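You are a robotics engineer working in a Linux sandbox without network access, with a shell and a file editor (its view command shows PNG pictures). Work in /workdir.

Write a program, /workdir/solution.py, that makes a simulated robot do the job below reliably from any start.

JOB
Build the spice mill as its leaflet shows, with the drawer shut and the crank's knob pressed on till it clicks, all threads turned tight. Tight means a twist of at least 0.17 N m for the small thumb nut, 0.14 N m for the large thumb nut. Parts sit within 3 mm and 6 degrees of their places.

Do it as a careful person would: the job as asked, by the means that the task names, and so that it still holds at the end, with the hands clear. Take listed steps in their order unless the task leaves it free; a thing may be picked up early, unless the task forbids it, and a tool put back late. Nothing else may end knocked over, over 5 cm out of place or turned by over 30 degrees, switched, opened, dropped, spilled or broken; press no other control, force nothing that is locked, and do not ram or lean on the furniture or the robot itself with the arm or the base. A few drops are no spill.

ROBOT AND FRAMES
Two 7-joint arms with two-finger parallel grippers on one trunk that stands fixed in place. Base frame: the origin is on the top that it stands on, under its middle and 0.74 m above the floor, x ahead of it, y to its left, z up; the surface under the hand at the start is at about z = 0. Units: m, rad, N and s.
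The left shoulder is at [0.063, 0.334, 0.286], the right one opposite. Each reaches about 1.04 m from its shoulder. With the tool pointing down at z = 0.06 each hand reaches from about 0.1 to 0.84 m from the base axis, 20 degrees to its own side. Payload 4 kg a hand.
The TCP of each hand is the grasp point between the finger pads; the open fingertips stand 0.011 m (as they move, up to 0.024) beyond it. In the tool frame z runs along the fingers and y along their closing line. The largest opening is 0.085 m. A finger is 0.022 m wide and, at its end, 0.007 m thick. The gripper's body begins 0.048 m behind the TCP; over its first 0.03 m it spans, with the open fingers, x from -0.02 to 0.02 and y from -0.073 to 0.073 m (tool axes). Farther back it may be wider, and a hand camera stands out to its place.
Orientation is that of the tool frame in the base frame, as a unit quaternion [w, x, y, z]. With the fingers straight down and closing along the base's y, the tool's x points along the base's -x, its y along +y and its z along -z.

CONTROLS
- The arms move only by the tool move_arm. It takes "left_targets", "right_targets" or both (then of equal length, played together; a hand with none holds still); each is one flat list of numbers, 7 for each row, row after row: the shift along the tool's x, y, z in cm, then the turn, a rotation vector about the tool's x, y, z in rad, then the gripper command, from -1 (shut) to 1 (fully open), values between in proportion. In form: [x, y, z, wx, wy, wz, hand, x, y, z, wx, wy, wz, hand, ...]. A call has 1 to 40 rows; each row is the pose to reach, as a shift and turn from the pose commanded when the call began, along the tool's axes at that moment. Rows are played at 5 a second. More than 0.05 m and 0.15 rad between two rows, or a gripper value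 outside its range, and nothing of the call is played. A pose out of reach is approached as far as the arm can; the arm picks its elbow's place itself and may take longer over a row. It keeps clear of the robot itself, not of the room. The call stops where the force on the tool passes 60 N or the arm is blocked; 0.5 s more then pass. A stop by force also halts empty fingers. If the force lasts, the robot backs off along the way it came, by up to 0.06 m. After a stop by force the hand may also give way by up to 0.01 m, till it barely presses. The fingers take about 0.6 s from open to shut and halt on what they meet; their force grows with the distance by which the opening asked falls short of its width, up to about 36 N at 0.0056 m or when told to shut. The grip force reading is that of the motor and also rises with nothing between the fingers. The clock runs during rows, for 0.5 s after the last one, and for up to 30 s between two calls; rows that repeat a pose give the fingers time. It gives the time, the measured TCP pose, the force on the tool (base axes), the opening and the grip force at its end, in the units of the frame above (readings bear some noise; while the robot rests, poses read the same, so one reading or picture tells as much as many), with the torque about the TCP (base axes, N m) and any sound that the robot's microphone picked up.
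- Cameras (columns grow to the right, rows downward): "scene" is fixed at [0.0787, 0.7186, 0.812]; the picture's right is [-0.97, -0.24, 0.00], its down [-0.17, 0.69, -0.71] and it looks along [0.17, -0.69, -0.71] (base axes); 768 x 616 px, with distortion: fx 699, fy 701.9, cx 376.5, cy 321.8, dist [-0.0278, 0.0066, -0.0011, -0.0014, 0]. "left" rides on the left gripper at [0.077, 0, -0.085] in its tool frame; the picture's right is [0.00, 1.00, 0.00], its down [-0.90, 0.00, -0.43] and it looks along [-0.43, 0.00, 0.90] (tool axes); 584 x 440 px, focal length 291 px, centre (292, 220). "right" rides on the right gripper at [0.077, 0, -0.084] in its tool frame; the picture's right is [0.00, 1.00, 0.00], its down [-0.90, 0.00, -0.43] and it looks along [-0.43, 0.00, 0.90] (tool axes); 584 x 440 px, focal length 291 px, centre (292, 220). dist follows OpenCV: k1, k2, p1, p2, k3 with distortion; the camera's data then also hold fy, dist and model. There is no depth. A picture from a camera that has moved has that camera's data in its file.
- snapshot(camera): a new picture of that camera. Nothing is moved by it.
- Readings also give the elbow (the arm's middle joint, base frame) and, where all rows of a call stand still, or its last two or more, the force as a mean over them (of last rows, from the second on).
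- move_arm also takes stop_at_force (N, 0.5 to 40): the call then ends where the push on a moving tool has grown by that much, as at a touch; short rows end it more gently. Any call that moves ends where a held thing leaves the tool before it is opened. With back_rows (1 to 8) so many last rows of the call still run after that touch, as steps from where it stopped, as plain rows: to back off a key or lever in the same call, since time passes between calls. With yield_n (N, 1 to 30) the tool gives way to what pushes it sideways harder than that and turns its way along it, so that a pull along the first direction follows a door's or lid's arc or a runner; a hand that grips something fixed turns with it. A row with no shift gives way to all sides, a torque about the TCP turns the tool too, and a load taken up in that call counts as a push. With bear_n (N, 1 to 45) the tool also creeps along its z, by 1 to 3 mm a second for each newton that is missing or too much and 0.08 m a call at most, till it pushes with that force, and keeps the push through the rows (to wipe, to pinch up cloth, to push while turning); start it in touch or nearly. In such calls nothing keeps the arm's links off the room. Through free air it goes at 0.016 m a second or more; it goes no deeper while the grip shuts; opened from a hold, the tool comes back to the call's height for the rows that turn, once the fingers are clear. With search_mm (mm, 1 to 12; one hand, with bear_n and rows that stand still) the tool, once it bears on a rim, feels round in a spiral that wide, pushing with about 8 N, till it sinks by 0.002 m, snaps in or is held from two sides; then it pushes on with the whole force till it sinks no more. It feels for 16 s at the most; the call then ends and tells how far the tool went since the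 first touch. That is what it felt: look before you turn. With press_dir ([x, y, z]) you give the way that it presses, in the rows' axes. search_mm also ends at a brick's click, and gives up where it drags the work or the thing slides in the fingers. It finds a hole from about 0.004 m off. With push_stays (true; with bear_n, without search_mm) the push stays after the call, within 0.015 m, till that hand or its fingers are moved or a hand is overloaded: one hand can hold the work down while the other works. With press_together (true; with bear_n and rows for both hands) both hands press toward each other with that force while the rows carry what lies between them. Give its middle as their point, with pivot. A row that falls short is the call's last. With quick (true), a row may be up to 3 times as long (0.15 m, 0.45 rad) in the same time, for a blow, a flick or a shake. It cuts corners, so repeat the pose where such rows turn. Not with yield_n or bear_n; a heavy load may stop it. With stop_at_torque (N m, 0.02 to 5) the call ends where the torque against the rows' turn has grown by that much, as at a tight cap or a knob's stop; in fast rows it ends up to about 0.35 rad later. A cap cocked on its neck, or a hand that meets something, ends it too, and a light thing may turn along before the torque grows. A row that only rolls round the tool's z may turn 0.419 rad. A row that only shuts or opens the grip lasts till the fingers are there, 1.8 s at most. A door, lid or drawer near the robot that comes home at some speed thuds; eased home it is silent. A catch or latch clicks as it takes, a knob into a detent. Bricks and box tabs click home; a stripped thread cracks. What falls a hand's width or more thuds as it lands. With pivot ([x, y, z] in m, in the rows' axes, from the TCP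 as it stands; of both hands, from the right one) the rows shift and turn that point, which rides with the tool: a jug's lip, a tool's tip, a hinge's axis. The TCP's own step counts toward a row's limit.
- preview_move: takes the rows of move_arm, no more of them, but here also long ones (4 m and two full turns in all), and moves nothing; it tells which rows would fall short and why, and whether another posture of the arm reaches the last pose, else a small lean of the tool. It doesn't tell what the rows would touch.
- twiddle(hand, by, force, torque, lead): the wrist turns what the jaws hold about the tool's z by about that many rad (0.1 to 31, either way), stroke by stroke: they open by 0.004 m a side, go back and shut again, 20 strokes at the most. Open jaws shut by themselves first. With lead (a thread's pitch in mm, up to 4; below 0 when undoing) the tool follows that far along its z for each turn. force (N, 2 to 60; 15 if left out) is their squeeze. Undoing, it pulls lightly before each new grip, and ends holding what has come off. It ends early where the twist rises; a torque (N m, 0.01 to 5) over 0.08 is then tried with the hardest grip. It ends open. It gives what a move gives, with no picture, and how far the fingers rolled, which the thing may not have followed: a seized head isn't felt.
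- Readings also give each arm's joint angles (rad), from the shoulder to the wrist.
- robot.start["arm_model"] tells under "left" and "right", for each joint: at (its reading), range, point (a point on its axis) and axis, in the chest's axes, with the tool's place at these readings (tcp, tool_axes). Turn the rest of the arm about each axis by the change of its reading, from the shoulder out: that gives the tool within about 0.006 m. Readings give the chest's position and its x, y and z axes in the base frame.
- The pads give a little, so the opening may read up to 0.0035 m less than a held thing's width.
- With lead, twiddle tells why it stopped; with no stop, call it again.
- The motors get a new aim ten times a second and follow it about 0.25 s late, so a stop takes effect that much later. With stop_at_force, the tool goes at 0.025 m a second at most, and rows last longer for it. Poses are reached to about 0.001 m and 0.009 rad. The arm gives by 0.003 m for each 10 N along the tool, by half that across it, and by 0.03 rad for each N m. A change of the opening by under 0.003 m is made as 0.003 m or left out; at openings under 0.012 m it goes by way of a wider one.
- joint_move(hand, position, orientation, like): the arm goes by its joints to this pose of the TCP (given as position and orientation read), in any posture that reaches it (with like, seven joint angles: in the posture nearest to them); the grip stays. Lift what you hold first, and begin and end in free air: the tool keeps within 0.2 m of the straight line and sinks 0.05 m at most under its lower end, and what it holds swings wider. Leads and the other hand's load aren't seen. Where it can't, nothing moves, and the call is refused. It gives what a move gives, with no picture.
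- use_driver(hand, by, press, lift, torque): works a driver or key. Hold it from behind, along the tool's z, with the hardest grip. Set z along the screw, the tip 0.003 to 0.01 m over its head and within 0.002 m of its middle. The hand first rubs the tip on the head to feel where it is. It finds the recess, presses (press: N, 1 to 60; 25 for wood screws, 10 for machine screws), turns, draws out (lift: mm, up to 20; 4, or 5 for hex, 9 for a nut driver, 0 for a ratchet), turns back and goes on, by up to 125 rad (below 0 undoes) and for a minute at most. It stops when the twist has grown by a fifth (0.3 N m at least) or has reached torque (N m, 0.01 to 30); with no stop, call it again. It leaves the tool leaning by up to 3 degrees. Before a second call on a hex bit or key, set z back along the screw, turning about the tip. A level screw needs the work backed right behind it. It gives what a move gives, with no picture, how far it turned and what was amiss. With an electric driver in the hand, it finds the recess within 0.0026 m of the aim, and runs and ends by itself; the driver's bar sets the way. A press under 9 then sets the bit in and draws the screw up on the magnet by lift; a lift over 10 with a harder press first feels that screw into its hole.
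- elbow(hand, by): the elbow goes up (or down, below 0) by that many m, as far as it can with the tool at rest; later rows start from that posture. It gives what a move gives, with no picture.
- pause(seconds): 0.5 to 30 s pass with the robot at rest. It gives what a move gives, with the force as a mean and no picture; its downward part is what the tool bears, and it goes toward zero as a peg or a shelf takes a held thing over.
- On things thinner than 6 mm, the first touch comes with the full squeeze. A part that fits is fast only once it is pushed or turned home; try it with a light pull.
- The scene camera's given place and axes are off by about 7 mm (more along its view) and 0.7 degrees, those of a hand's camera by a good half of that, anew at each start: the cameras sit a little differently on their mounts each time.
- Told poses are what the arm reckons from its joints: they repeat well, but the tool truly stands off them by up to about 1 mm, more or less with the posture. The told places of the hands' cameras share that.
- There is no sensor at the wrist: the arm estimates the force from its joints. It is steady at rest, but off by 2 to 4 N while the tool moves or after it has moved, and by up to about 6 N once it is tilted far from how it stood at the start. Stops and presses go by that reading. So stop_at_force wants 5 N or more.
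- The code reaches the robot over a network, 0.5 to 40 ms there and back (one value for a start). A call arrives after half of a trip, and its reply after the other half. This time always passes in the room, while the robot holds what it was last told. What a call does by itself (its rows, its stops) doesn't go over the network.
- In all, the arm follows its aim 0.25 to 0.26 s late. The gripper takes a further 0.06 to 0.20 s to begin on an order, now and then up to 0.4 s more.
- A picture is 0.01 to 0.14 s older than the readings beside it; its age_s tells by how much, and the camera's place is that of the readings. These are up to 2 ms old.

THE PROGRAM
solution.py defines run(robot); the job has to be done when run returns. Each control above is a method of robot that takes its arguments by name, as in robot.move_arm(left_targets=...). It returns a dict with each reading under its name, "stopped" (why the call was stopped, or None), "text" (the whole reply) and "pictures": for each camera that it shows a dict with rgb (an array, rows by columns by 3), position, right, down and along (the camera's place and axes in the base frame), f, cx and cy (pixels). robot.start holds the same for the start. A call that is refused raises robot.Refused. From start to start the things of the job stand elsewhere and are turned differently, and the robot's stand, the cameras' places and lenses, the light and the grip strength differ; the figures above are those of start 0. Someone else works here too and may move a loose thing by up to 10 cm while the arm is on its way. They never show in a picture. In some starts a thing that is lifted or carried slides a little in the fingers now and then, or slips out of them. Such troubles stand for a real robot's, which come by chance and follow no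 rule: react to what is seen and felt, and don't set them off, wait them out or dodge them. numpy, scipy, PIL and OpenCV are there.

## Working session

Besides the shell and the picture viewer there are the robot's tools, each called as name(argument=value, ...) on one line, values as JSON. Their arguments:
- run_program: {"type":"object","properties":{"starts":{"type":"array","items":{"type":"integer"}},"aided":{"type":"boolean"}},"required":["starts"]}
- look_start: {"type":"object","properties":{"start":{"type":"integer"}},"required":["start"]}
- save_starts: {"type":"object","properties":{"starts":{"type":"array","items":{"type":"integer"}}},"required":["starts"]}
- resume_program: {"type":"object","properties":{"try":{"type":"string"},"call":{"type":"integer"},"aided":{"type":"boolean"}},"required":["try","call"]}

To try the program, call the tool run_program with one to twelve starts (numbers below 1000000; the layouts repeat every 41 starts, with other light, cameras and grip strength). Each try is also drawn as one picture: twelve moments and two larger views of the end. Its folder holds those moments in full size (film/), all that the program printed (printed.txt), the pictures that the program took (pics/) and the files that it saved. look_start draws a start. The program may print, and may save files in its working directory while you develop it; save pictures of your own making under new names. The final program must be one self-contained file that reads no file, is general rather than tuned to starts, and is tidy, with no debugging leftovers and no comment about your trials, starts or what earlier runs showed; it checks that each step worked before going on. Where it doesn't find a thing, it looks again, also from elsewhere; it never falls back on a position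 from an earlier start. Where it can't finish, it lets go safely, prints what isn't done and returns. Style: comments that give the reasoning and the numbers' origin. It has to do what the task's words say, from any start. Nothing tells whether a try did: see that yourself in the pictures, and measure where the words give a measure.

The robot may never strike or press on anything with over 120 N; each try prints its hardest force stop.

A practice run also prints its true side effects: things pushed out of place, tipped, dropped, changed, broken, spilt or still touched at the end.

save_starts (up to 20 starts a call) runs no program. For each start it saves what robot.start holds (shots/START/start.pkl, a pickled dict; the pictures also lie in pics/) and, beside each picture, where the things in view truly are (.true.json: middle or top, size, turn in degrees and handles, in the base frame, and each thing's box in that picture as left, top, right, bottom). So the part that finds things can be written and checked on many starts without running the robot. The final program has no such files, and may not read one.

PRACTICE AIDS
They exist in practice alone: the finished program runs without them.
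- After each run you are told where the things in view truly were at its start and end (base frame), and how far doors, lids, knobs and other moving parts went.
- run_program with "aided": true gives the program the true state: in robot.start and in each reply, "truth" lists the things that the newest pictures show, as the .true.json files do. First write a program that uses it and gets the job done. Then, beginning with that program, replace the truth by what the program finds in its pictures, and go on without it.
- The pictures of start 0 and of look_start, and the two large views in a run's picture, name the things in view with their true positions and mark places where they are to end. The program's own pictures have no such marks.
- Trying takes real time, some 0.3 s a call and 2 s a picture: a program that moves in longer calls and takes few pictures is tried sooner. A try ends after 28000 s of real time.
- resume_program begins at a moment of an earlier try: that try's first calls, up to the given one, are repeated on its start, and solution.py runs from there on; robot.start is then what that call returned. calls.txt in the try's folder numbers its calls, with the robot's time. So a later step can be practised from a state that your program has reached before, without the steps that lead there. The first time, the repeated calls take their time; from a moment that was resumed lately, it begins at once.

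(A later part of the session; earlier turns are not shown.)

```bash
cd /workdir; cat > stats.py <<'E'
import json,glob,collections,numpy as np,pickle
D=collections.defaultdict(list)
for s in range(40):
    seen={}
    for c in ['scene','left','right']:
        for t in json.load(open(f'shots/{s}/pics/000_{c}.true.json'))['things']:
            seen[(t['name'],str(t.get('centre')))]=t
    for t in seen.values(): D[t['name']].append((s,t))
for n,l in D.items():
    print(n,len(l))
    if len(l)<20:
        for s,t in l: print('   ',s,t)
E
python3 stats.py; python3 -c "
from PIL import Image
for grp,ids in enumerate([[9,10,11,12,13,14],[15,16,17,20,28,38]]):
  W=Image.new('RGB',(768*3,616*2))
  for i,s in enumerate(ids):
    W.paste(Image.open(f'shots/{s}/pics/000_scene.png'),(768*(i%3),616*(i//3)))
  W.resize((1800,int(1800*616*2/768/3)),Image.LANCZOS).save(f'v/m{grp}.png')
"
```

```text
mill drawer 40
lower burr 40
copper bush 40
upper burr 40
green burr ring 39
hopper 40
pillar 79
red fibre washer 76
hopper lid 40
crank 40
steel collar 40
small thumb nut 77
large thumb nut 40
crank knob 8
    1 {'name': 'crank knob', 'centre': [0.53, -0.343, 0.013], 'size': [0.026, 0.026, 0.035], 'yaw': 74.0, 'tilt': 90, 'foot_top_z': [0.0, 0.026], 'box': [363, 201, 385, 217]}
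    4 {'name': 'crank knob', 'centre': [0.361, -0.403, 0.013], 'size': [0.026, 0.026, 0.035], 'yaw': 153.0, 'tilt': 90, 'foot_top_z': [0.0, 0.026], 'box': [177, 109, 198, 137]}
    8 {'name': 'crank knob', 'centre': [0.549, -0.36, 0.013], 'size': [0.026, 0.026, 0.035], 'yaw': 175.0, 'tilt': 90, 'foot_top_z': [0.0, 0.026], 'box': [316, 222, 330, 241]}
    14 {'name': 'crank knob', 'centre': [0.32, -0.219, 0.013], 'size': [0.026, 0.026, 0.035], 'yaw': -70.0, 'tilt': 90, 'foot_top_z': [0.0, 0.026], 'box': [347, 115, 371, 135]}
    15 {'name': 'crank knob', 'centre': [0.327, -0.286, 0.013], 'size': [0.026, 0.026, 0.035], 'yaw': 147.0, 'tilt': 87, 'foot_top_z': [-0.004, 0.03], 'box': [369, 111, 393, 131]}
    20 {'name': 'crank knob', 'centre': [0.552, -0.373, 0.013], 'size': [0.026, 0.026, 0.035], 'yaw': 1.0, 'tilt': 90, 'foot_top_z': [0.0, 0.026], 'box': [355, 250, 370, 270]}
    24 {'name': 'crank knob', 'centre': [0.254, -0.096, 0.013], 'size': [0.026, 0.026, 0.035], 'yaw': 2.0, 'tilt': 90, 'foot_top_z': [0.0, 0.026], 'box': [556, 59, 584, 86]}
    28 {'name': 'crank knob', 'centre': [0.256, -0.507, 0.013], 'size': [0.026, 0.026, 0.035], 'yaw': 168.0, 'tilt': 90, 'foot_top_z': [0.0, 0.026], 'box': [313, 27, 333, 58]}
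food waste caddy lid 1
    1 {'name': 'food waste caddy lid', 'centre': [0.597, -0.7, 0.366], 'handles': [[0.497, -0.7, 0.364]], 'moves': 'turns', 'axis': [0.0, 1.0, 0.0], 'pivot': [0.693, -0.7, 0.36], 'now': -0.0, 'shut_open': [0.0, 108.0]}
```

View /workdir/v/m1.png

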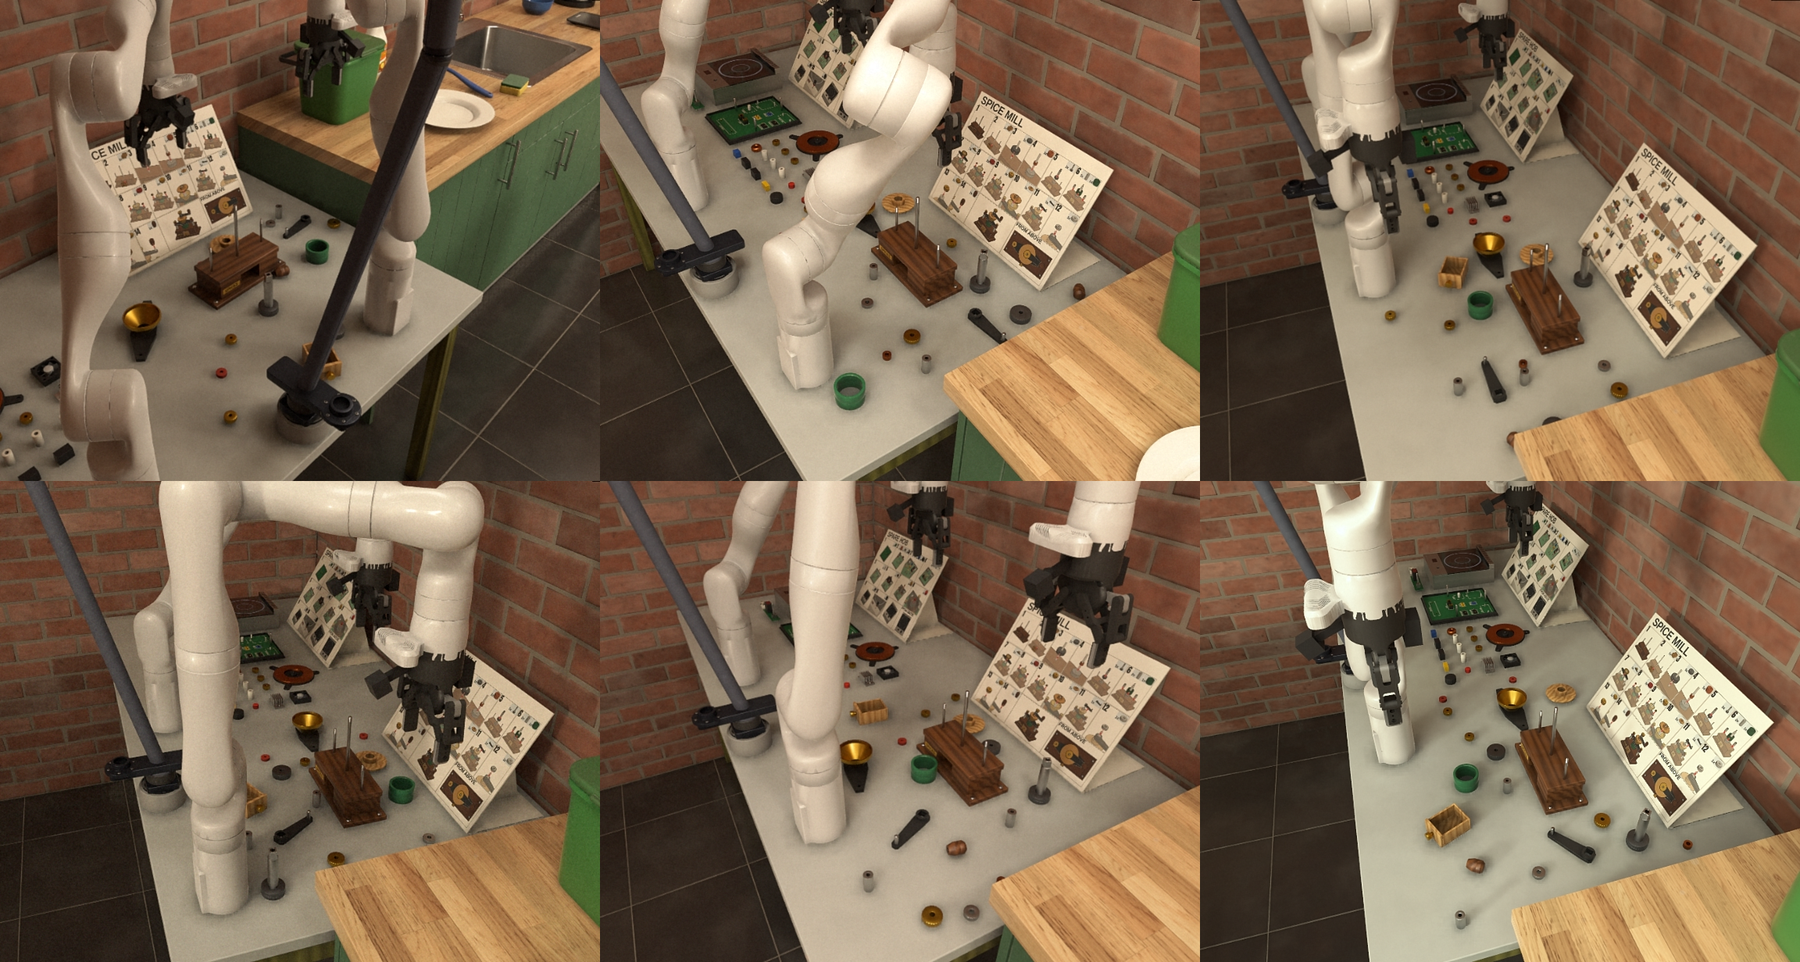

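```bash
cd /workdir; cat > geo.py <<'E'
import numpy as np, pickle, cv2, json
def ray(p,u,v):
    if 'dist' in p:
        K=np.array([[p['f'],0,p['cx']],[0,p.get('fy',p['f']),p['cy']],[0,0,1]])
        x,y=cv2.undistortPoints(np.array([[[u,v]]],float),K,np.array(p['dist']))[0,0]
    else: x,y=(u-p['cx'])/p['f'],(v-p['cy'])/p['f']
    d=x*np.array(p['right'])+y*np.array(p['down'])+np.array(p['along'])
    return np.array(p['position']),d/np.linalg.norm(d)
def onz(p,u,v,z):
    o,d=ray(p,u,v); return o+d*(z-o[2])/d[2]
def tri(rs):
    A=np.zeros((3,3));b=np.zeros(3)
    for o,d in rs:
        M=np.eye(3)-np.outer(d,d);A+=M;b+=M@o
    x=np.linalg.solve(A,b)
    return x,[float(np.linalg.norm(np.cross(x-o,d))) for o,d in rs]
E
python3 -c "
from geo import *
P=pickle.load(open('shots/0/start.pkl','rb'))['pictures']
print(tri([ray(P['scene'],171,372),ray(P['left'],326,228)]))
print(tri([ray(P['scene'],274,211),ray(P['left'],93,223)]))
print(tri([ray(P['scene'],22,216),ray(P['left'],337,430)]))
print(tri([ray(P['scene'],328,210),ray(P['right'],441,195)]))
"
```

```text
(array([0.528369  , 0.13631507, 0.03451582]), [0.005434201403773474, 0.005434201403773513])
(array([ 0.51170992, -0.26253447,  0.04522552]), [0.00431470848616495, 0.004314708486164904])
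(array([0.68370647, 0.13067625, 0.27973846]), [0.006098188686518791, 0.006098188686518909])
(array([ 0.33876953, -0.06145507,  0.21783704]), [0.004414776642966498, 0.004414776642966568])
```

```bash
cd /workdir; mkdir -p dev; cat > dev/base.py <<'E'
import numpy as np, cv2, pickle, time
from scipy.spatial.transform import Rotation as Rot

def quat_R(q):
    return Rot.from_quat([q[1], q[2], q[3], q[0]]).as_matrix()
def R_quat(R):
    q = Rot.from_matrix(R).as_quat()
    return [float(q[3]), float(q[0]), float(q[1]), float(q[2])]
def rz(a): return Rot.from_rotvec([0, 0, a]).as_matrix()
def ry(a): return Rot.from_rotvec([0, a, 0]).as_matrix()
def rx(a): return Rot.from_rotvec([a, 0, 0]).as_matrix()
DOWN = np.diag([-1.0, 1.0, -1.0])
CAM = np.array([0.077, 0, -0.085])

class Bot:
    def __init__(s, robot):
        s.r = robot; s.last = robot.start; s.grip = {'left': 1.0, 'right': 1.0}; s.n = 0
    def pose(s, h):
        return np.array(s.last[h + '_position']), quat_R(s.last[h + '_orientation'])
    def call(s, name, **k):
        t=time.time()
        s.last = getattr(s.r, name)(**k)
        s.dt=time.time()-t
        return s.last
    def goto(s, h, p, R=None, grip=None, step=0.04, turn=0.13, **k):
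        p0, R0 = s.pose(h)
        if R is None: R = R0
        if grip is not None: s.grip[h] = grip
        d = R0.T @ (np.array(p) - p0); w = Rot.from_matrix(R0.T @ R).as_rotvec()
        n = max(1, int(np.ceil(max(np.linalg.norm(d) / step, np.linalg.norm(w) / turn))))
        assert n<=40
        rows = []
        for i in range(1, n + 1):
            rows += list(d * 100 * i / n) + list(w * i / n) + [s.grip[h]]
        r = s.call('move_arm', **{h + '_targets': [float(x) for x in rows]}, **k)
        p1, R1 = s.pose(h)
        print('goto', h, np.round(p, 4), 'err mm', np.round((p1 - p) * 1000, 1), 'rot', np.round(Rot.from_matrix(R1 @ R.T).as_rotvec(), 4), r['stopped'], 'F', r[h + '_contact_force'], 'gap', r[h+'_finger_gap'], 'clock', r['clock'], 'dt %.1f'%s.dt, list(r.get('pictures', {})))
        return r
    def snap(s, cam, name=None):
        r = s.r.snapshot(camera=cam)
        pic = dict(r['pictures'][cam])
        if name:
            if cam != 'scene': pic['tcp'], pic['R'] = s.pose(cam)
            pickle.dump(pic, open(name + '.pkl', 'wb'))
            cv2.imwrite(name + '.png', pic['rgb'][:, :, ::-1])
        return pic
E
cat > dev/e1.py <<'E'
def run(robot):
    b = Bot(robot)
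    r = b.goto('left', [0.3, 0.3, 0.42], DOWN)
    print(r['text'])
    n = np.array([-0.85, 0, 0.52]); up = np.array([0.52, 0, 0.85])
    o = np.array([0.535, -0.075, 0.0])
    b.goto('right', [0.38, -0.1, 0.36], DOWN)
    k = 0
    for h, tilt, dist in [(0.235, 0.45, 0.17), (0.15, 0.2, 0.18), (0.07, 0.0, 0.19)]:
        R = ry(-tilt) @ DOWN
        along = R @ np.array([-0.43, 0, 0.9])
        for y in ([-0.14, 0, 0.14] if k % 2 == 0 else [0.14, 0, -0.14]):
            c = o + up * h + np.array([0, y, 0]) - along * dist
            b.goto('right', c - R @ CAM, R)
            b.snap('right', 'leaf_%d_%d' % (k, round(y / 0.14) + 1))
        k += 1
    p, R = b.pose('right')
    b.goto('right', p + [0, 0, 0.2], R)
    print(robot.snapshot(camera='scene')['text'])
E
cat dev/base.py dev/e1.py > solution.py
```

```text
(no output)
```

run_program(starts=[0])

```text
start 0: the program ran to its end; ended at 23 s after 22 calls; force stops 0; side effects: none; picture: runs/003_start0/film.png
truly, at the start (base frame, m): mill drawer middle [0.228, 0.168, 0.019], turned 116.0 degrees; lower burr middle [0.155, -0.204, 0.007], turned 97.0 degrees; copper bush middle [0.431, -0.26, 0.005], turned 90.0 degrees; upper burr middle [0.244, -0.009, 0.051], turned 142.0 degrees; green burr ring middle [0.46, -0.33, 0.018], turned -109.0 degrees; hopper middle [0.378, 0.215, 0.023], turned -83.0 degrees; pillar middle [0.426, -0.012, 0.018], turned 20.0 degrees; red fibre washer middle [0.235, 0.082, 0.004], turned -166.0 degrees; pillar middle [0.247, -0.095, 0.018], turned -42.0 degrees; red fibre washer middle [0.478, 0.079, 0.004], turned -12.0 degrees; hopper lid middle [0.448, -0.121, 0.011], turned -146.0 degrees; crank middle [0.366, -0.284, 0.014], turned 71.0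 degrees; steel collar middle [0.249, -0.28, 0.004], turned -37.0 degrees; small thumb nut middle [0.182, 0.076, 0.007], turned 83.0 degrees; small thumb nut middle [0.248, 0.344, 0.007], turned 76.0 degrees; large thumb nut middle [0.251, -0.157, 0.007], turned -129.0 degrees
truly, at the end (base frame, m): mill drawer middle [0.228, 0.168, 0.019], turned 116.0 degrees; lower burr middle [0.155, -0.204, 0.007], turned 97.0 degrees; copper bush middle [0.431, -0.26, 0.005], turned 90.0 degrees; upper burr middle [0.244, -0.009, 0.051], turned 142.0 degrees; green burr ring middle [0.46, -0.33, 0.018], turned -109.0 degrees; hopper middle [0.378, 0.215, 0.023], turned -83.0 degrees; pillar middle [0.426, -0.012, 0.018], turned 20.0 degrees; red fibre washer middle [0.235, 0.082, 0.004], turned -166.0 degrees; pillar middle [0.247, -0.095, 0.018], turned -42.0 degrees; red fibre washer middle [0.478, 0.079, 0.004], turned -12.0 degrees; hopper lid middle [0.448, -0.121, 0.011], turned -146.0 degrees; crank middle [0.366, -0.284, 0.014], turned 71.0 degrees; steel collar middle [0.249, -0.28, 0.004], turned -37.0 degrees; small thumb nut middle [0.182, 0.076, 0.007], turned 83.0 degrees; small thumb nut middle [0.248, 0.344, 0.007], turned 76.0 degrees; large thumb nut middle [0.251, -0.157, 0.007], turned -129.0 degrees
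0.3  0.3  0.42] err mm [ 0.7 -0.8  0. ] rot [-0.002  0.    -0.002] None F [-0.7, -0.8, -1.5] gap 0.0851 clock 2.5 dt 2.0 []
clock: 2.5
left_position: [0.3007, 0.2992, 0.42]
left_orientation: [0.0, 0.001, 1.0, -0.001]
left_contact_force: [-0.7, -0.8, -1.5]
left_ft_torque: [0.1, -0.14, -0.03]
left_finger_gap: 0.0851
left_finger_force: 0.1
left_joint angles: [0.424, -0.182, 0.232, 1.655, 0.04, 1.663, 2.953]
left_elbow: [-0.006, 0.3658, 0.7]
right_position: [0.307, -0.2167, 0.4137]
right_orientation: [0.0, 0.0, 1.0, -0.001]
right_contact_force: [0.0, 0.0, -0.1]
right_ft_torque: [0.0, -0.01, 0.0]
right_finger_gap: 0.0851
right_finger_force: 0.0
right_joint angles: [1.274, -0.162, 0.695, 1.63, 0.106, 1.637, 2.564]
right_elbow: [0.0479, -0.3932, 0.702]
left joints allow a turn about the tool's z of: [0.175, -6.283]
chest position: [-0.0001, 0.0003, 0.2857]
chest axes: [[1.0, 0.0, 0.0], [0.0, 1.0, 0.0], [0.0, 0.0, 1.0]]
goto right [ 0.38 -0.1   0.36] err mm [ 0.3  0.4 -0.7] rot [-0.004  0.002  0.   ] None F [-1.8, 0.0, 1.5] gap 0.0851 clock 4.0 dt 1.2 []
goto right [ 0.6311 -0.215   0.2627] err mm [0.2 0.  0.5] rot [0.0054 0.0042 0.0033] None F [0.2, -0.7, 1.5] gap 0.0851 clock 6.1 dt 1.8 []
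goto right [ 0.6311 -0.075   0.2627] err mm [ 0.3 -0.8  0.5] rot [-0.0011 -0.0079 -0.0043] None F [0.8, 1.1, 0.0] gap 0.0851 clock 8.3 dt 1.9 []
goto right [0.6311 0.065  0.2627] err mm [-0.6  0.1  0.3] rot [-0.0024  0.0022  0.0015] None F [-0.2, -0.8, 0.9] gap 0.0851 clock 9.7 dt 1.2 []
goto right [0.5973 0.065  0.2029] err mm [ 0.6  0.9 -0.8] rot [-0.0002 -0.0003  0.002 ] None F [0.8, -0.1, 1.6] gap 0.0851 clock 11.4 dt 1.4 []
goto right [ 0.5973 -0.075   0.2029] err mm [-0.9  0.7  0. ] rot [ 0.0024 -0.0043 -0.0038] None F [0.7, -0.4, 2.2] gap 0.0851 clock 13.5 dt 1.7 []
goto right [ 0.5973 -0.215   0.2029] err mm [ 0.2 -0.1 -0.5] rot [0.002  0.0036 0.0002] None F [0.9, 0.9, 0.6] gap 0.0851 clock 14.8 dt 1.1 []
goto right [ 0.5667 -0.215   0.1455] err mm [0.3 0.3 0.8] rot [ 0.    -0.006  0.002] None F [0.9, -0.8, 2.2] gap 0.0851 clock 15.9 dt 1.0 []
goto right [ 0.5667 -0.075   0.1455] err mm [ 1.  -1.7  0.2] rot [-0.002  0.004 -0.002] None F [-0.5, 1.2, -0.9] gap 0.0851 clock 18.0 dt 1.9 []
goto right [0.5667 0.065  0.1455] err mm [-1.1  0.4 -0.8] rot [-0.008  0.006 -0.002] None F [-0.1, 1.8, 1.2] gap 0.0851 clock 19.4 dt 1.2 []
goto right [0.5656 0.0654 0.3447] err mm [ 0.8 -2.1 -0.9] rot [ 0.02  -0.016 -0.002] None F [0.3, -0.1, 0.8] gap 0.0851 clock 22.6 dt 3.0 []
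taken
```

```bash
cd /workdir; ls -R runs/003_start0 | head -60; cat runs/003_start0/calls.txt | cut -c1-200 | head; python3 -c "
from PIL import Image
for k in range(3):
  W=Image.new('RGB',(584*3,440))
  for i in range(3):
    W.paste(Image.open(f'runs/003_start0/leaf_{k}_{2-i}.png').rotate(180),(584*i,0))
  W.save(f'v/l{k}.png')
"
```

```text
runs/003_start0:
calls.txt
film
film.png
leaf_0_0.pkl
leaf_0_0.png
leaf_0_1.pkl
leaf_0_1.png
leaf_0_2.pkl
leaf_0_2.png
leaf_1_0.pkl
leaf_1_0.png
leaf_1_1.pkl
leaf_1_1.png
leaf_1_2.pkl
leaf_1_2.png
leaf_2_0.pkl
leaf_2_0.png
leaf_2_1.pkl
leaf_2_1.png
leaf_2_2.pkl
leaf_2_2.png
pics
printed.txt
solution.py

runs/003_start0/film:
00_0s.png
01_0s.png
02_6s.png
03_6s.png
04_11s.png
05_11s.png
06_18s.png
07_18s.png
08_23s.png
09_23s.png
10_23s.png
11_23s.png

runs/003_start0/pics:
000_left.json
000_left.png
000_right.json
000_right.png
000_scene.json
000_scene.png
005_right.json
005_right.png
007_right.json
007_right.png
009_right.json
009_right.png
012_right.json
012_right.png
014_right.json
014_right.png
016_right.json
016_right.png
018_right.json
1 2.5 s move_arm
2 4.0 s move_arm
3 6.1 s move_arm
4 6.1 s snapshot
5 8.3 s move_arm
6 8.3 s snapshot
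7 9.7 s move_arm
8 9.7 s snapshot
9 11.4 s move_arm
10 11.4 s snapshot
```

View /workdir/v/l0.png

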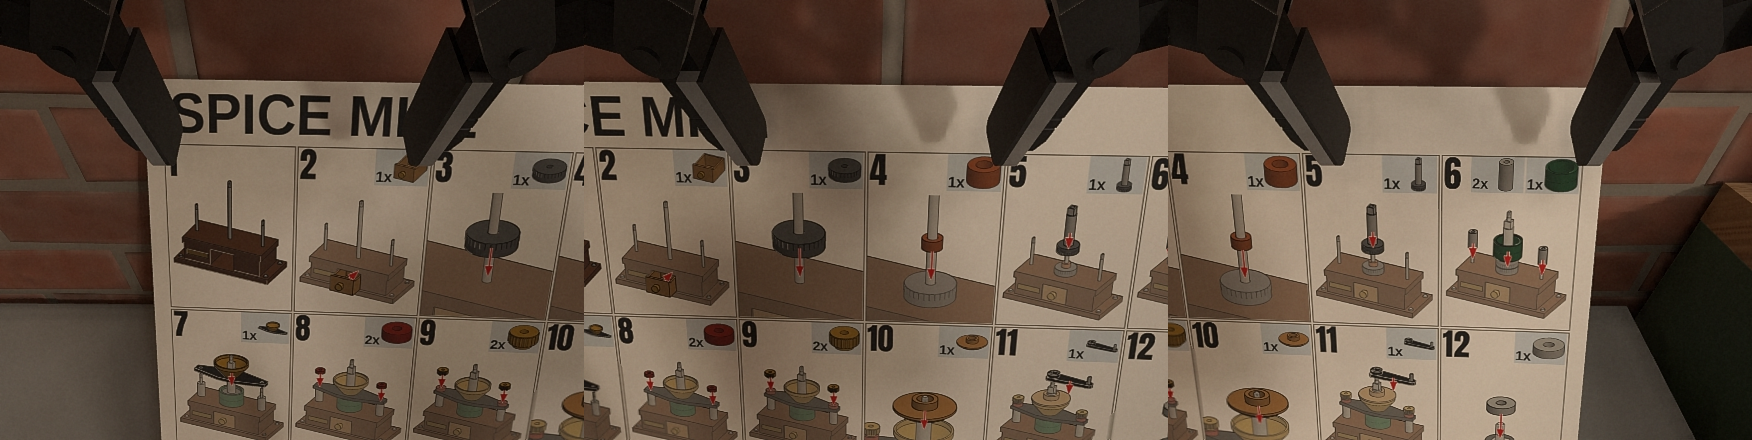

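```bash
cd /workdir; python3 -c "
from PIL import Image
import numpy as np
def g(n,box,s=3):
    im=Image.open(f'runs/003_start0/{n}.png').rotate(180).crop(box)
    a=np.array(im).astype(float); a=255*(np.clip(a/190,0,1))**0.7
    im=Image.fromarray(a.astype('uint8'))
    return im.resize((im.width*s,im.height*s),Image.BICUBIC)
def cat(l,name):
    W=Image.new('RGB',(max(i.width for i in l),sum(i.height for i in l)));y=0
    for i in l: W.paste(i,(0,y));y+=i.height
    W.save(name)
cat([g('leaf_0_2',(140,140,584,320)),g('leaf_0_0',(0,140,444,340))],'v/l0.png')
cat([g('leaf_1_2',(100,130,584,330)),g('leaf_1_0',(0,130,484,340))],'v/l1.png')
cat([g('leaf_2_2',(100,110,584,330)),g('leaf_2_0',(0,110,484,340))],'v/l2.png')
"
```

```text
(no output)
```

View /workdir/v/l0.png

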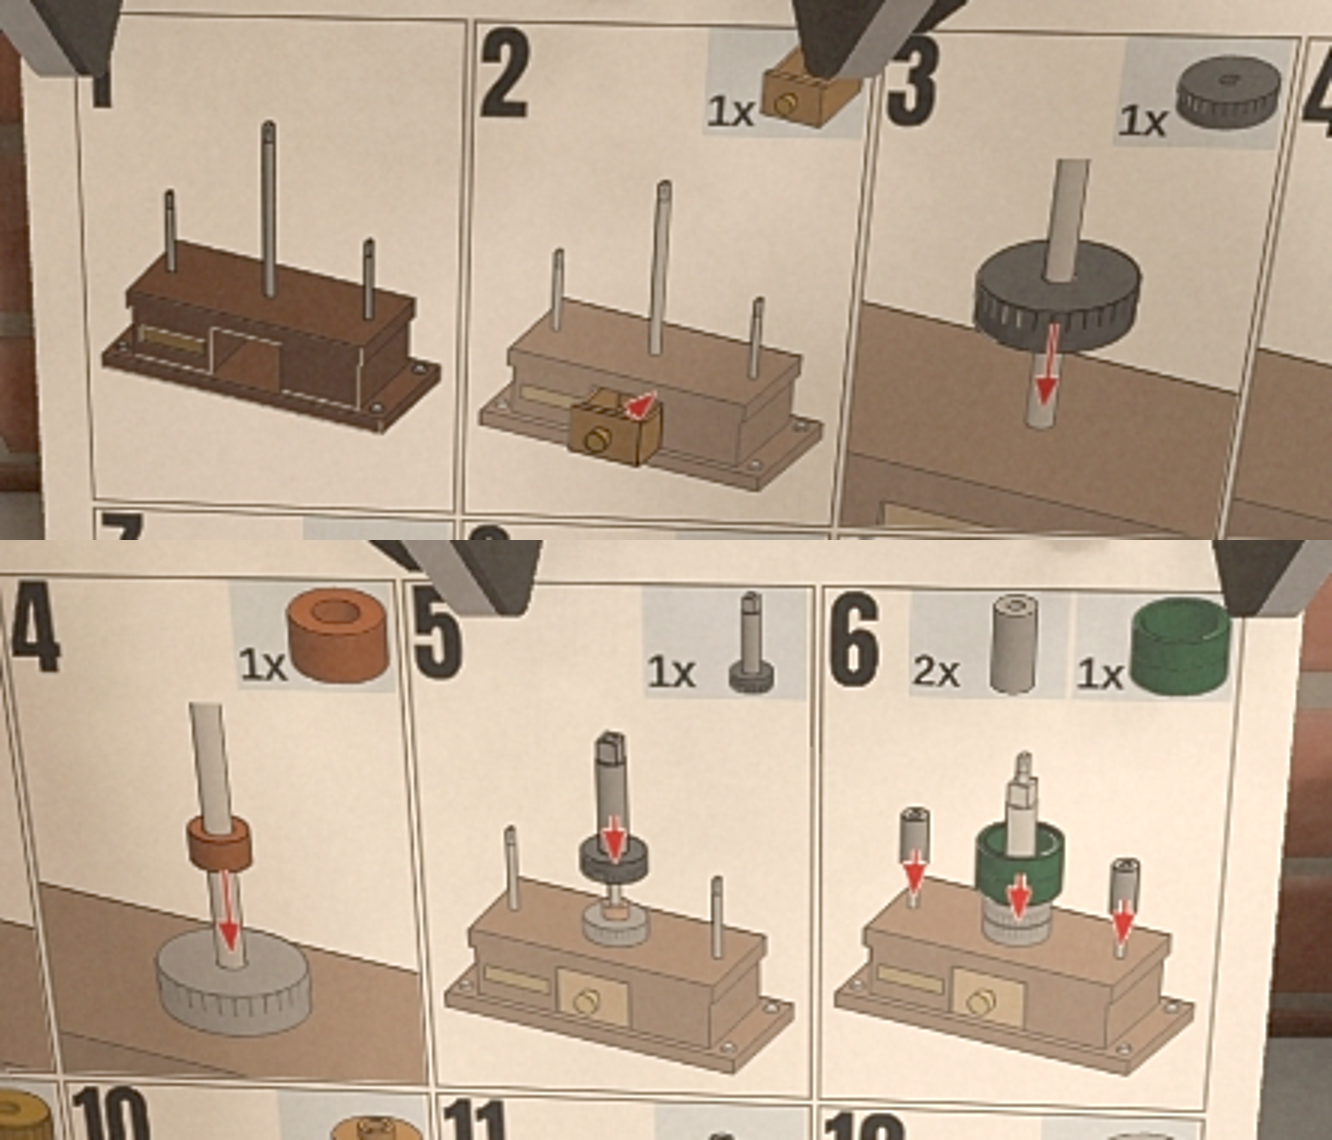

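View /workdir/v/l1.png

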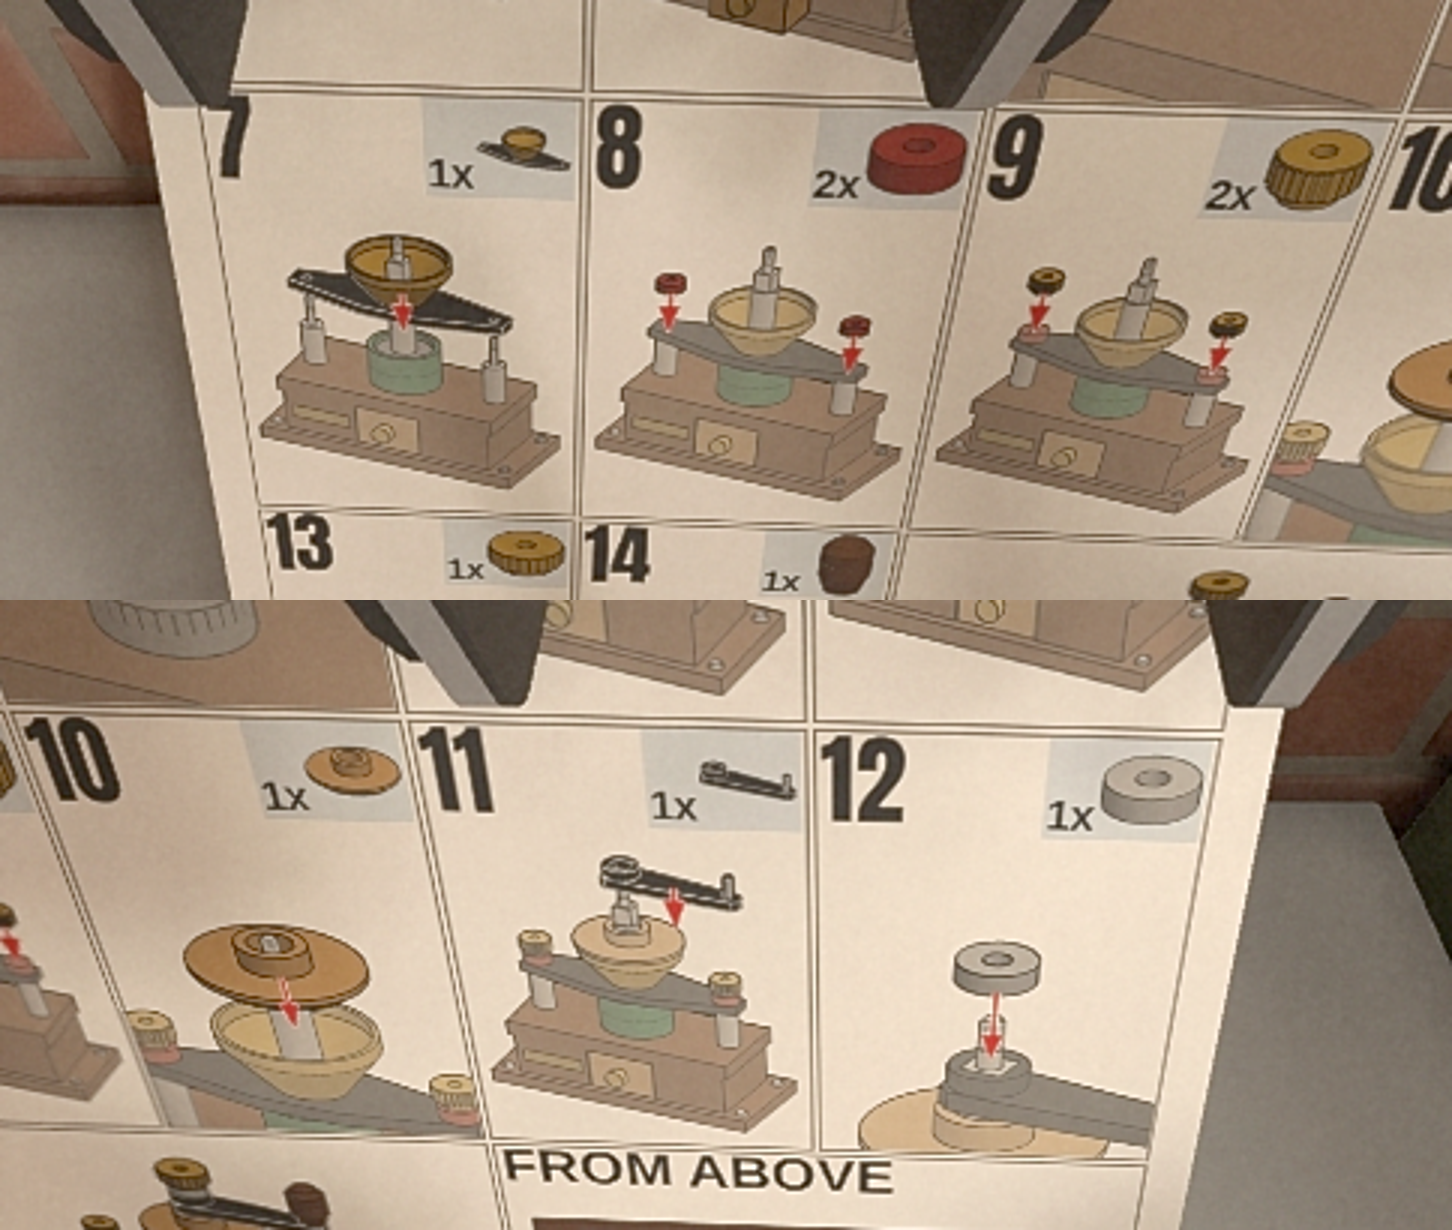

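View /workdir/v/l2.png

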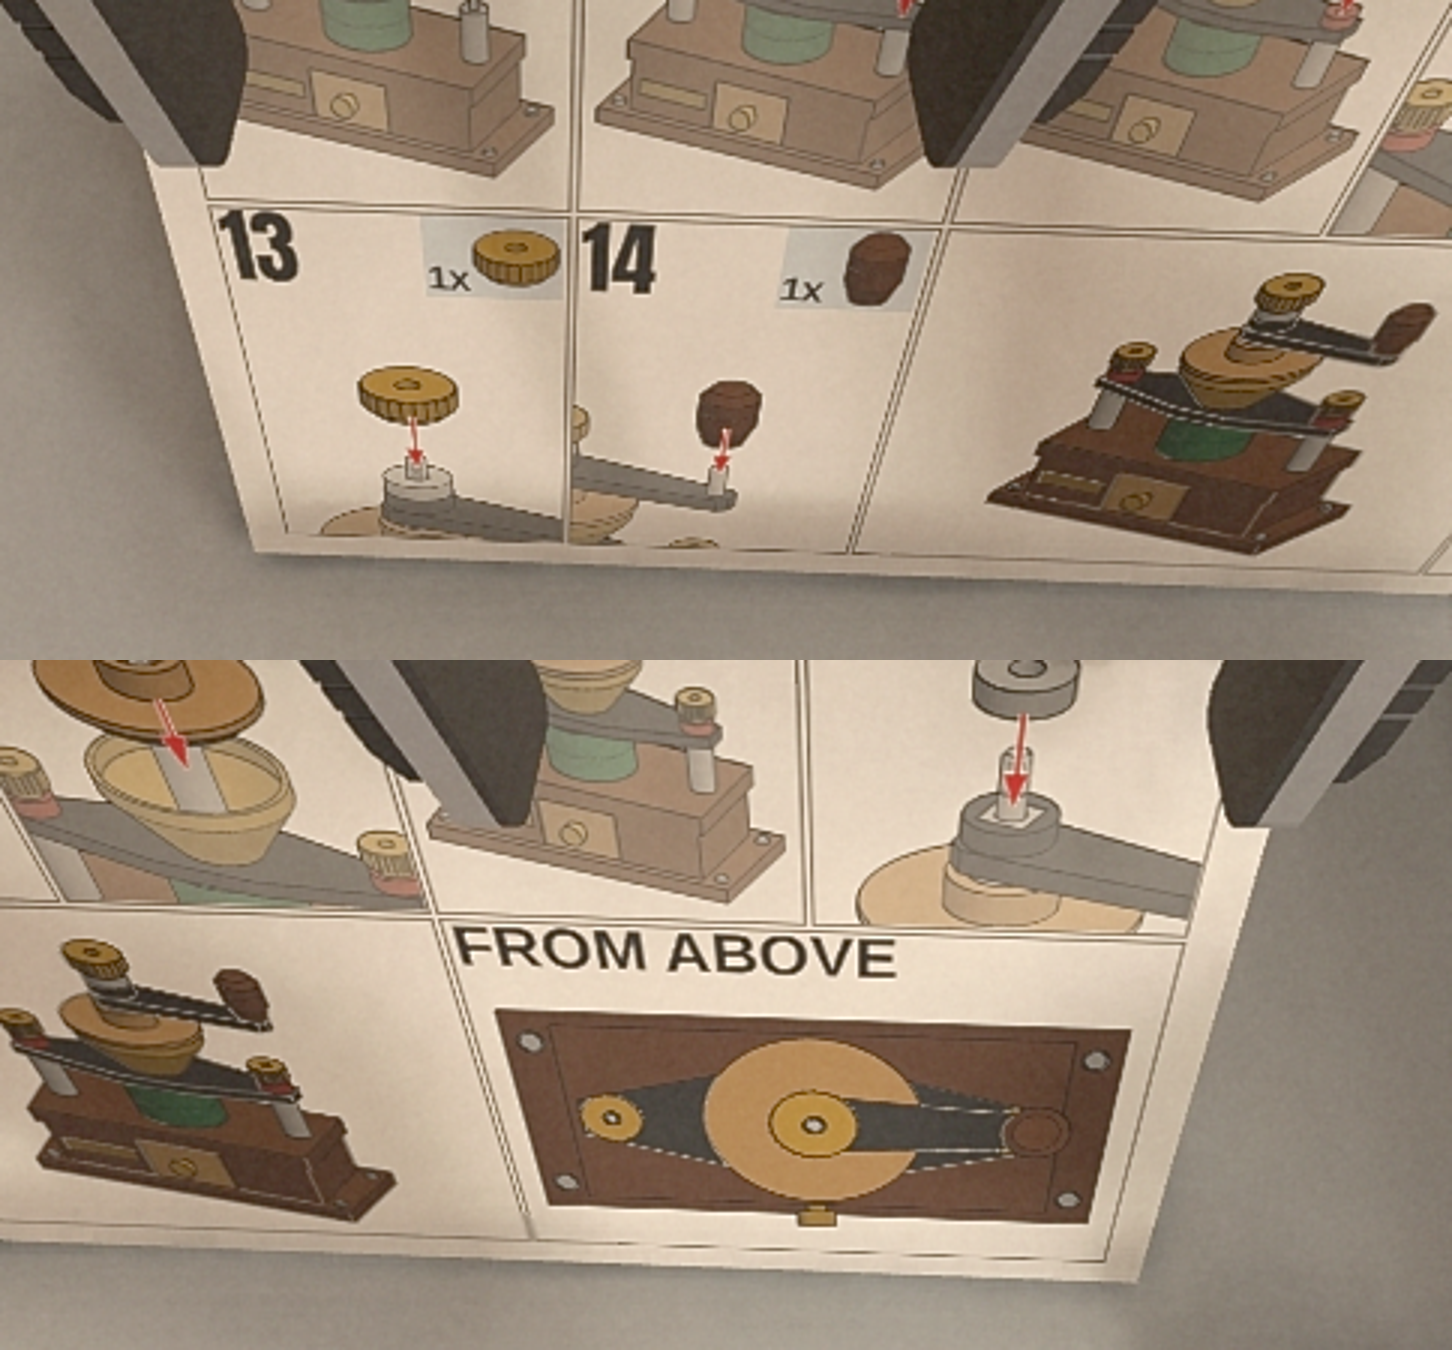

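```bash
cd /workdir; cat > stats2.py <<'E'
import json,glob,collections,numpy as np,pickle,cv2
im=np.full((800,1400,3),255,np.uint8)
def px(x,y): return int(450-y*1000),int(750-x*1000)
rows=[]
for s in range(40):
    seen={}
    for c in ['scene','left','right']:
        for t in json.load(open(f'shots/{s}/pics/000_{c}.true.json'))['things']:
            if 'size' in t: seen[(t['name'],str(t.get('centre')))]=t
    for t in seen.values():
        x,y,_=t['centre']
        dr=np.hypot(x-.06,y+.33);dl=np.hypot(x-.06,y-.33)
        rows.append((round(dr,3),round(dl,3),s,t['name'],x,y))
        cv2.circle(im,px(x,y),3,(0,0,255) if 'drawer' in t['name'] else (255,0,0) if t['name']=='hopper' else (0,0,0),-1)
for y in (.33,-.33):
    for r in (45,243,730): cv2.circle(im,px(.06,y),r,(0,160,0),1)
cv2.circle(im,px(0,0),50,(0,160,0),1)
cv2.imwrite('v/dist.png',im)
rows.sort()
print(len(rows),sum(r[0]<.25 for r in rows),sum(r[0]<.25 and r[1]>.72 for r in rows))
for r in rows[:45]: print(r)
for r in rows[-12:]: print(r)
E
python3 stats2.py
```

```text
639 145 41
(np.float64(0.084), np.float64(0.74), 7, 'pillar', 0.088, -0.409)
(np.float64(0.093), np.float64(0.673), 24, 'pillar', 0.153, -0.337)
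(np.float64(0.093), np.float64(0.683), 20, 'upper burr', 0.151, -0.347)
(np.float64(0.094), np.float64(0.599), 34, 'pillar', 0.128, -0.265)
(np.float64(0.1), np.float64(0.63), 39, 'copper bush', 0.153, -0.293)
(np.float64(0.105), np.float64(0.586), 11, 'large thumb nut', 0.13, -0.252)
(np.float64(0.106), np.float64(0.637), 5, 'steel collar', 0.161, -0.299)
(np.float64(0.106), np.float64(0.762), 16, 'green burr ring', 0.091, -0.431)
(np.float64(0.108), np.float64(0.652), 30, 'green burr ring', 0.167, -0.313)
(np.float64(0.112), np.float64(0.746), 3, 'pillar', 0.137, -0.412)
(np.float64(0.113), np.float64(0.598), 35, 'red fibre washer', 0.15, -0.261)
(np.float64(0.116), np.float64(0.752), 10, 'crank', 0.135, -0.418)
(np.float64(0.119), np.float64(0.543), 18, 'green burr ring', 0.081, -0.213)
(np.float64(0.12), np.float64(0.554), 15, 'lower burr', 0.112, -0.222)
(np.float64(0.122), np.float64(0.782), 17, 'small thumb nut', 0.068, -0.452)
(np.float64(0.124), np.float64(0.666), 6, 'green burr ring', 0.184, -0.324)
(np.float64(0.127), np.float64(0.571), 6, 'pillar', 0.144, -0.235)
(np.float64(0.129), np.float64(0.549), 10, 'red fibre washer', 0.12, -0.216)
(np.float64(0.132), np.float64(0.647), 12, 'pillar', 0.189, -0.304)
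(np.float64(0.133), np.float64(0.62), 36, 'small thumb nut', 0.182, -0.278)
(np.float64(0.133), np.float64(0.65), 10, 'lower burr', 0.191, -0.307)
(np.float64(0.133), np.float64(0.724), 7, 'crank', 0.182, -0.384)
(np.float64(0.135), np.float64(0.529), 7, 'red fibre washer', 0.09, -0.198)
(np.float64(0.136), np.float64(0.708), 1, 'steel collar', 0.191, -0.366)
(np.float64(0.136), np.float64(0.725), 19, 'copper bush', 0.185, -0.384)
(np.float64(0.137), np.float64(0.619), 33, 'green burr ring', 0.186, -0.276)
(np.float64(0.137), np.float64(0.643), 13, 'crank', 0.193, -0.299)
(np.float64(0.141), np.float64(0.549), 20, 'pillar', 0.138, -0.213)
(np.float64(0.141), np.float64(0.586), 8, 'copper bush', 0.172, -0.245)
(np.float64(0.143), np.float64(0.585), 22, 'copper bush', 0.174, -0.244)
(np.float64(0.144), np.float64(0.518), 12, 'large thumb nut', 0.038, -0.188)
(np.float64(0.144), np.float64(0.567), 19, 'pillar', 0.162, -0.228)
(np.float64(0.15), np.float64(0.549), 24, 'lower burr', 0.152, -0.211)
(np.float64(0.15), np.float64(0.729), 8, 'crank', 0.199, -0.386)
(np.float64(0.152), np.float64(0.731), 16, 'copper bush', 0.201, -0.387)
(np.float64(0.154), np.float64(0.649), 32, 'green burr ring', 0.211, -0.301)
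(np.float64(0.155), np.float64(0.577), 7, 'small thumb nut', 0.182, -0.234)
(np.float64(0.155), np.float64(0.648), 14, 'pillar', 0.212, -0.3)
(np.float64(0.156), np.float64(0.73), 29, 'crank', 0.206, -0.385)
(np.float64(0.158), np.float64(0.542), 0, 'lower burr', 0.155, -0.204)
(np.float64(0.163), np.float64(0.665), 19, 'steel collar', 0.222, -0.315)
(np.float64(0.165), np.float64(0.522), 36, 'small thumb nut', 0.141, -0.186)
(np.float64(0.165), np.float64(0.559), 13, 'pillar', 0.179, -0.216)
(np.float64(0.165), np.float64(0.736), 6, 'copper bush', 0.214, -0.39)
(np.float64(0.166), np.float64(0.497), 2, 'green burr ring', 0.037, -0.166)
(np.float64(0.712), np.float64(0.369), 13, 'red fibre washer', 0.426, 0.281)
(np.float64(0.713), np.float64(0.466), 21, 'small thumb nut', 0.513, 0.22)
(np.float64(0.714), np.float64(0.489), 8, 'hopper lid', 0.533, 0.205)
(np.float64(0.716), np.float64(0.478), 25, 'hopper', 0.524, 0.215)
(np.float64(0.716), np.float64(1.251), 32, 'large thumb nut', 0.604, -0.796)
(np.float64(0.721), np.float64(0.304), 14, 'small thumb nut', 0.364, 0.324)
(np.float64(0.721), np.float64(0.544), 2, 'red fibre washer', 0.58, 0.169)
(np.float64(0.733), np.float64(0.48), 14, 'hopper lid', 0.53, 0.233)
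(np.float64(0.734), np.float64(0.392), 5, 'small thumb nut', 0.45, 0.292)
(np.float64(0.737), np.float64(0.466), 22, 'hopper lid', 0.519, 0.247)
(np.float64(0.747), np.float64(0.438), 37, 'hopper lid', 0.495, 0.277)
(np.float64(0.748), np.float64(0.571), 18, 'hopper lid', 0.61, 0.177)
```

View /workdir/v/dist.png

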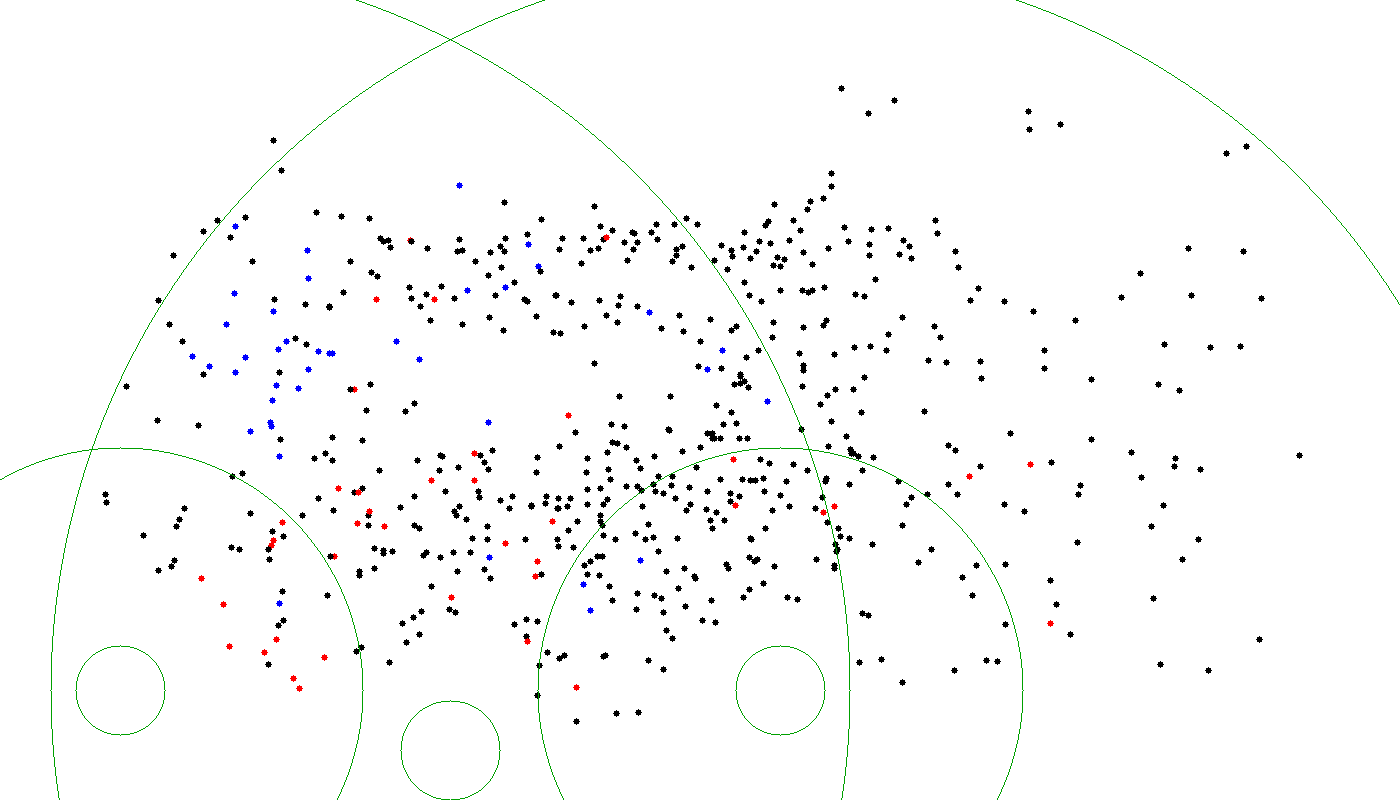

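```bash
cd /workdir; cat > dev/e2.py <<'E'
def prev(b,h,p,R):
    p0,R0=b.pose(h)
    d = R0.T @ (np.array(p) - p0); w = Rot.from_matrix(R0.T @ R).as_rotvec()
    r=b.r.preview_move(**{h+'_targets':[float(x) for x in list(d*100)+list(w)+[1.0]]})
    return r
def run(robot):
    b = Bot(robot)
    r = b.goto('left', [0.2, 0.55, 0.45], rz(0.9)@DOWN)
    b.goto('right', [0.36, -0.3, 0.30], DOWN)
    r=prev(b,'right',[0.2,-0.33,0.02],DOWN); print(r)
    for rr in (0.09,0.12,0.16,0.2):
      for tilt in (0.35,0.55,0.75):
        r=prev(b,'right',[0.06+rr,-0.33,0.02],ry(tilt)@DOWN); print(rr,tilt,r['text'])
    P={'lburr':(0.155,-0.204),'knob':(0.2,-0.335),'collar':(0.249,-0.28),'crank':(0.366,-0.284),'bush':(0.431,-0.26),'ring':(0.46,-0.33),'lid':(0.448,-0.121),'pillar':(0.426,-0.012),'washer':(0.478,0.079),'hopper':(0.378,0.215),'snut2':(0.248,0.344),'hob':(0.33,0.42),'drawer':(0.228,0.168),'snut':(0.2,0.079),'uburr':(0.244,-0.009),'lnut':(0.251,-0.157),'mill':(0.345,-0.06)}
    for n,(x,y) in P.items():
        z=0.24
        if n=='mill': z=0.26
        if n=='hob': x-=0.07;y-=0.09
        b.goto('right',[x+(0.1 if n in('lburr','knob') else 0.04),y,z],DOWN)
        b.snap('right','hi_'+n)
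        zz={'crank':0.05,'bush':0.05,'ring':0.06,'washer':0.03,'hopper':0.075,'drawer':0.07,'snut':0.06,'snut2':0.04,'lid':0.12,'collar':0.1,'uburr':0.135,'lnut':0.09}.get(n)
        if zz:
            xx=x+(0.05 if n=='collar' else 0.0)
            b.goto('right',[xx,y,zz],DOWN)
            b.snap('right','lo_'+n)
            b.goto('right',[xx,y,z],DOWN)
E
cat dev/base.py dev/e2.py > solution.py
```

```text
(no output)
```

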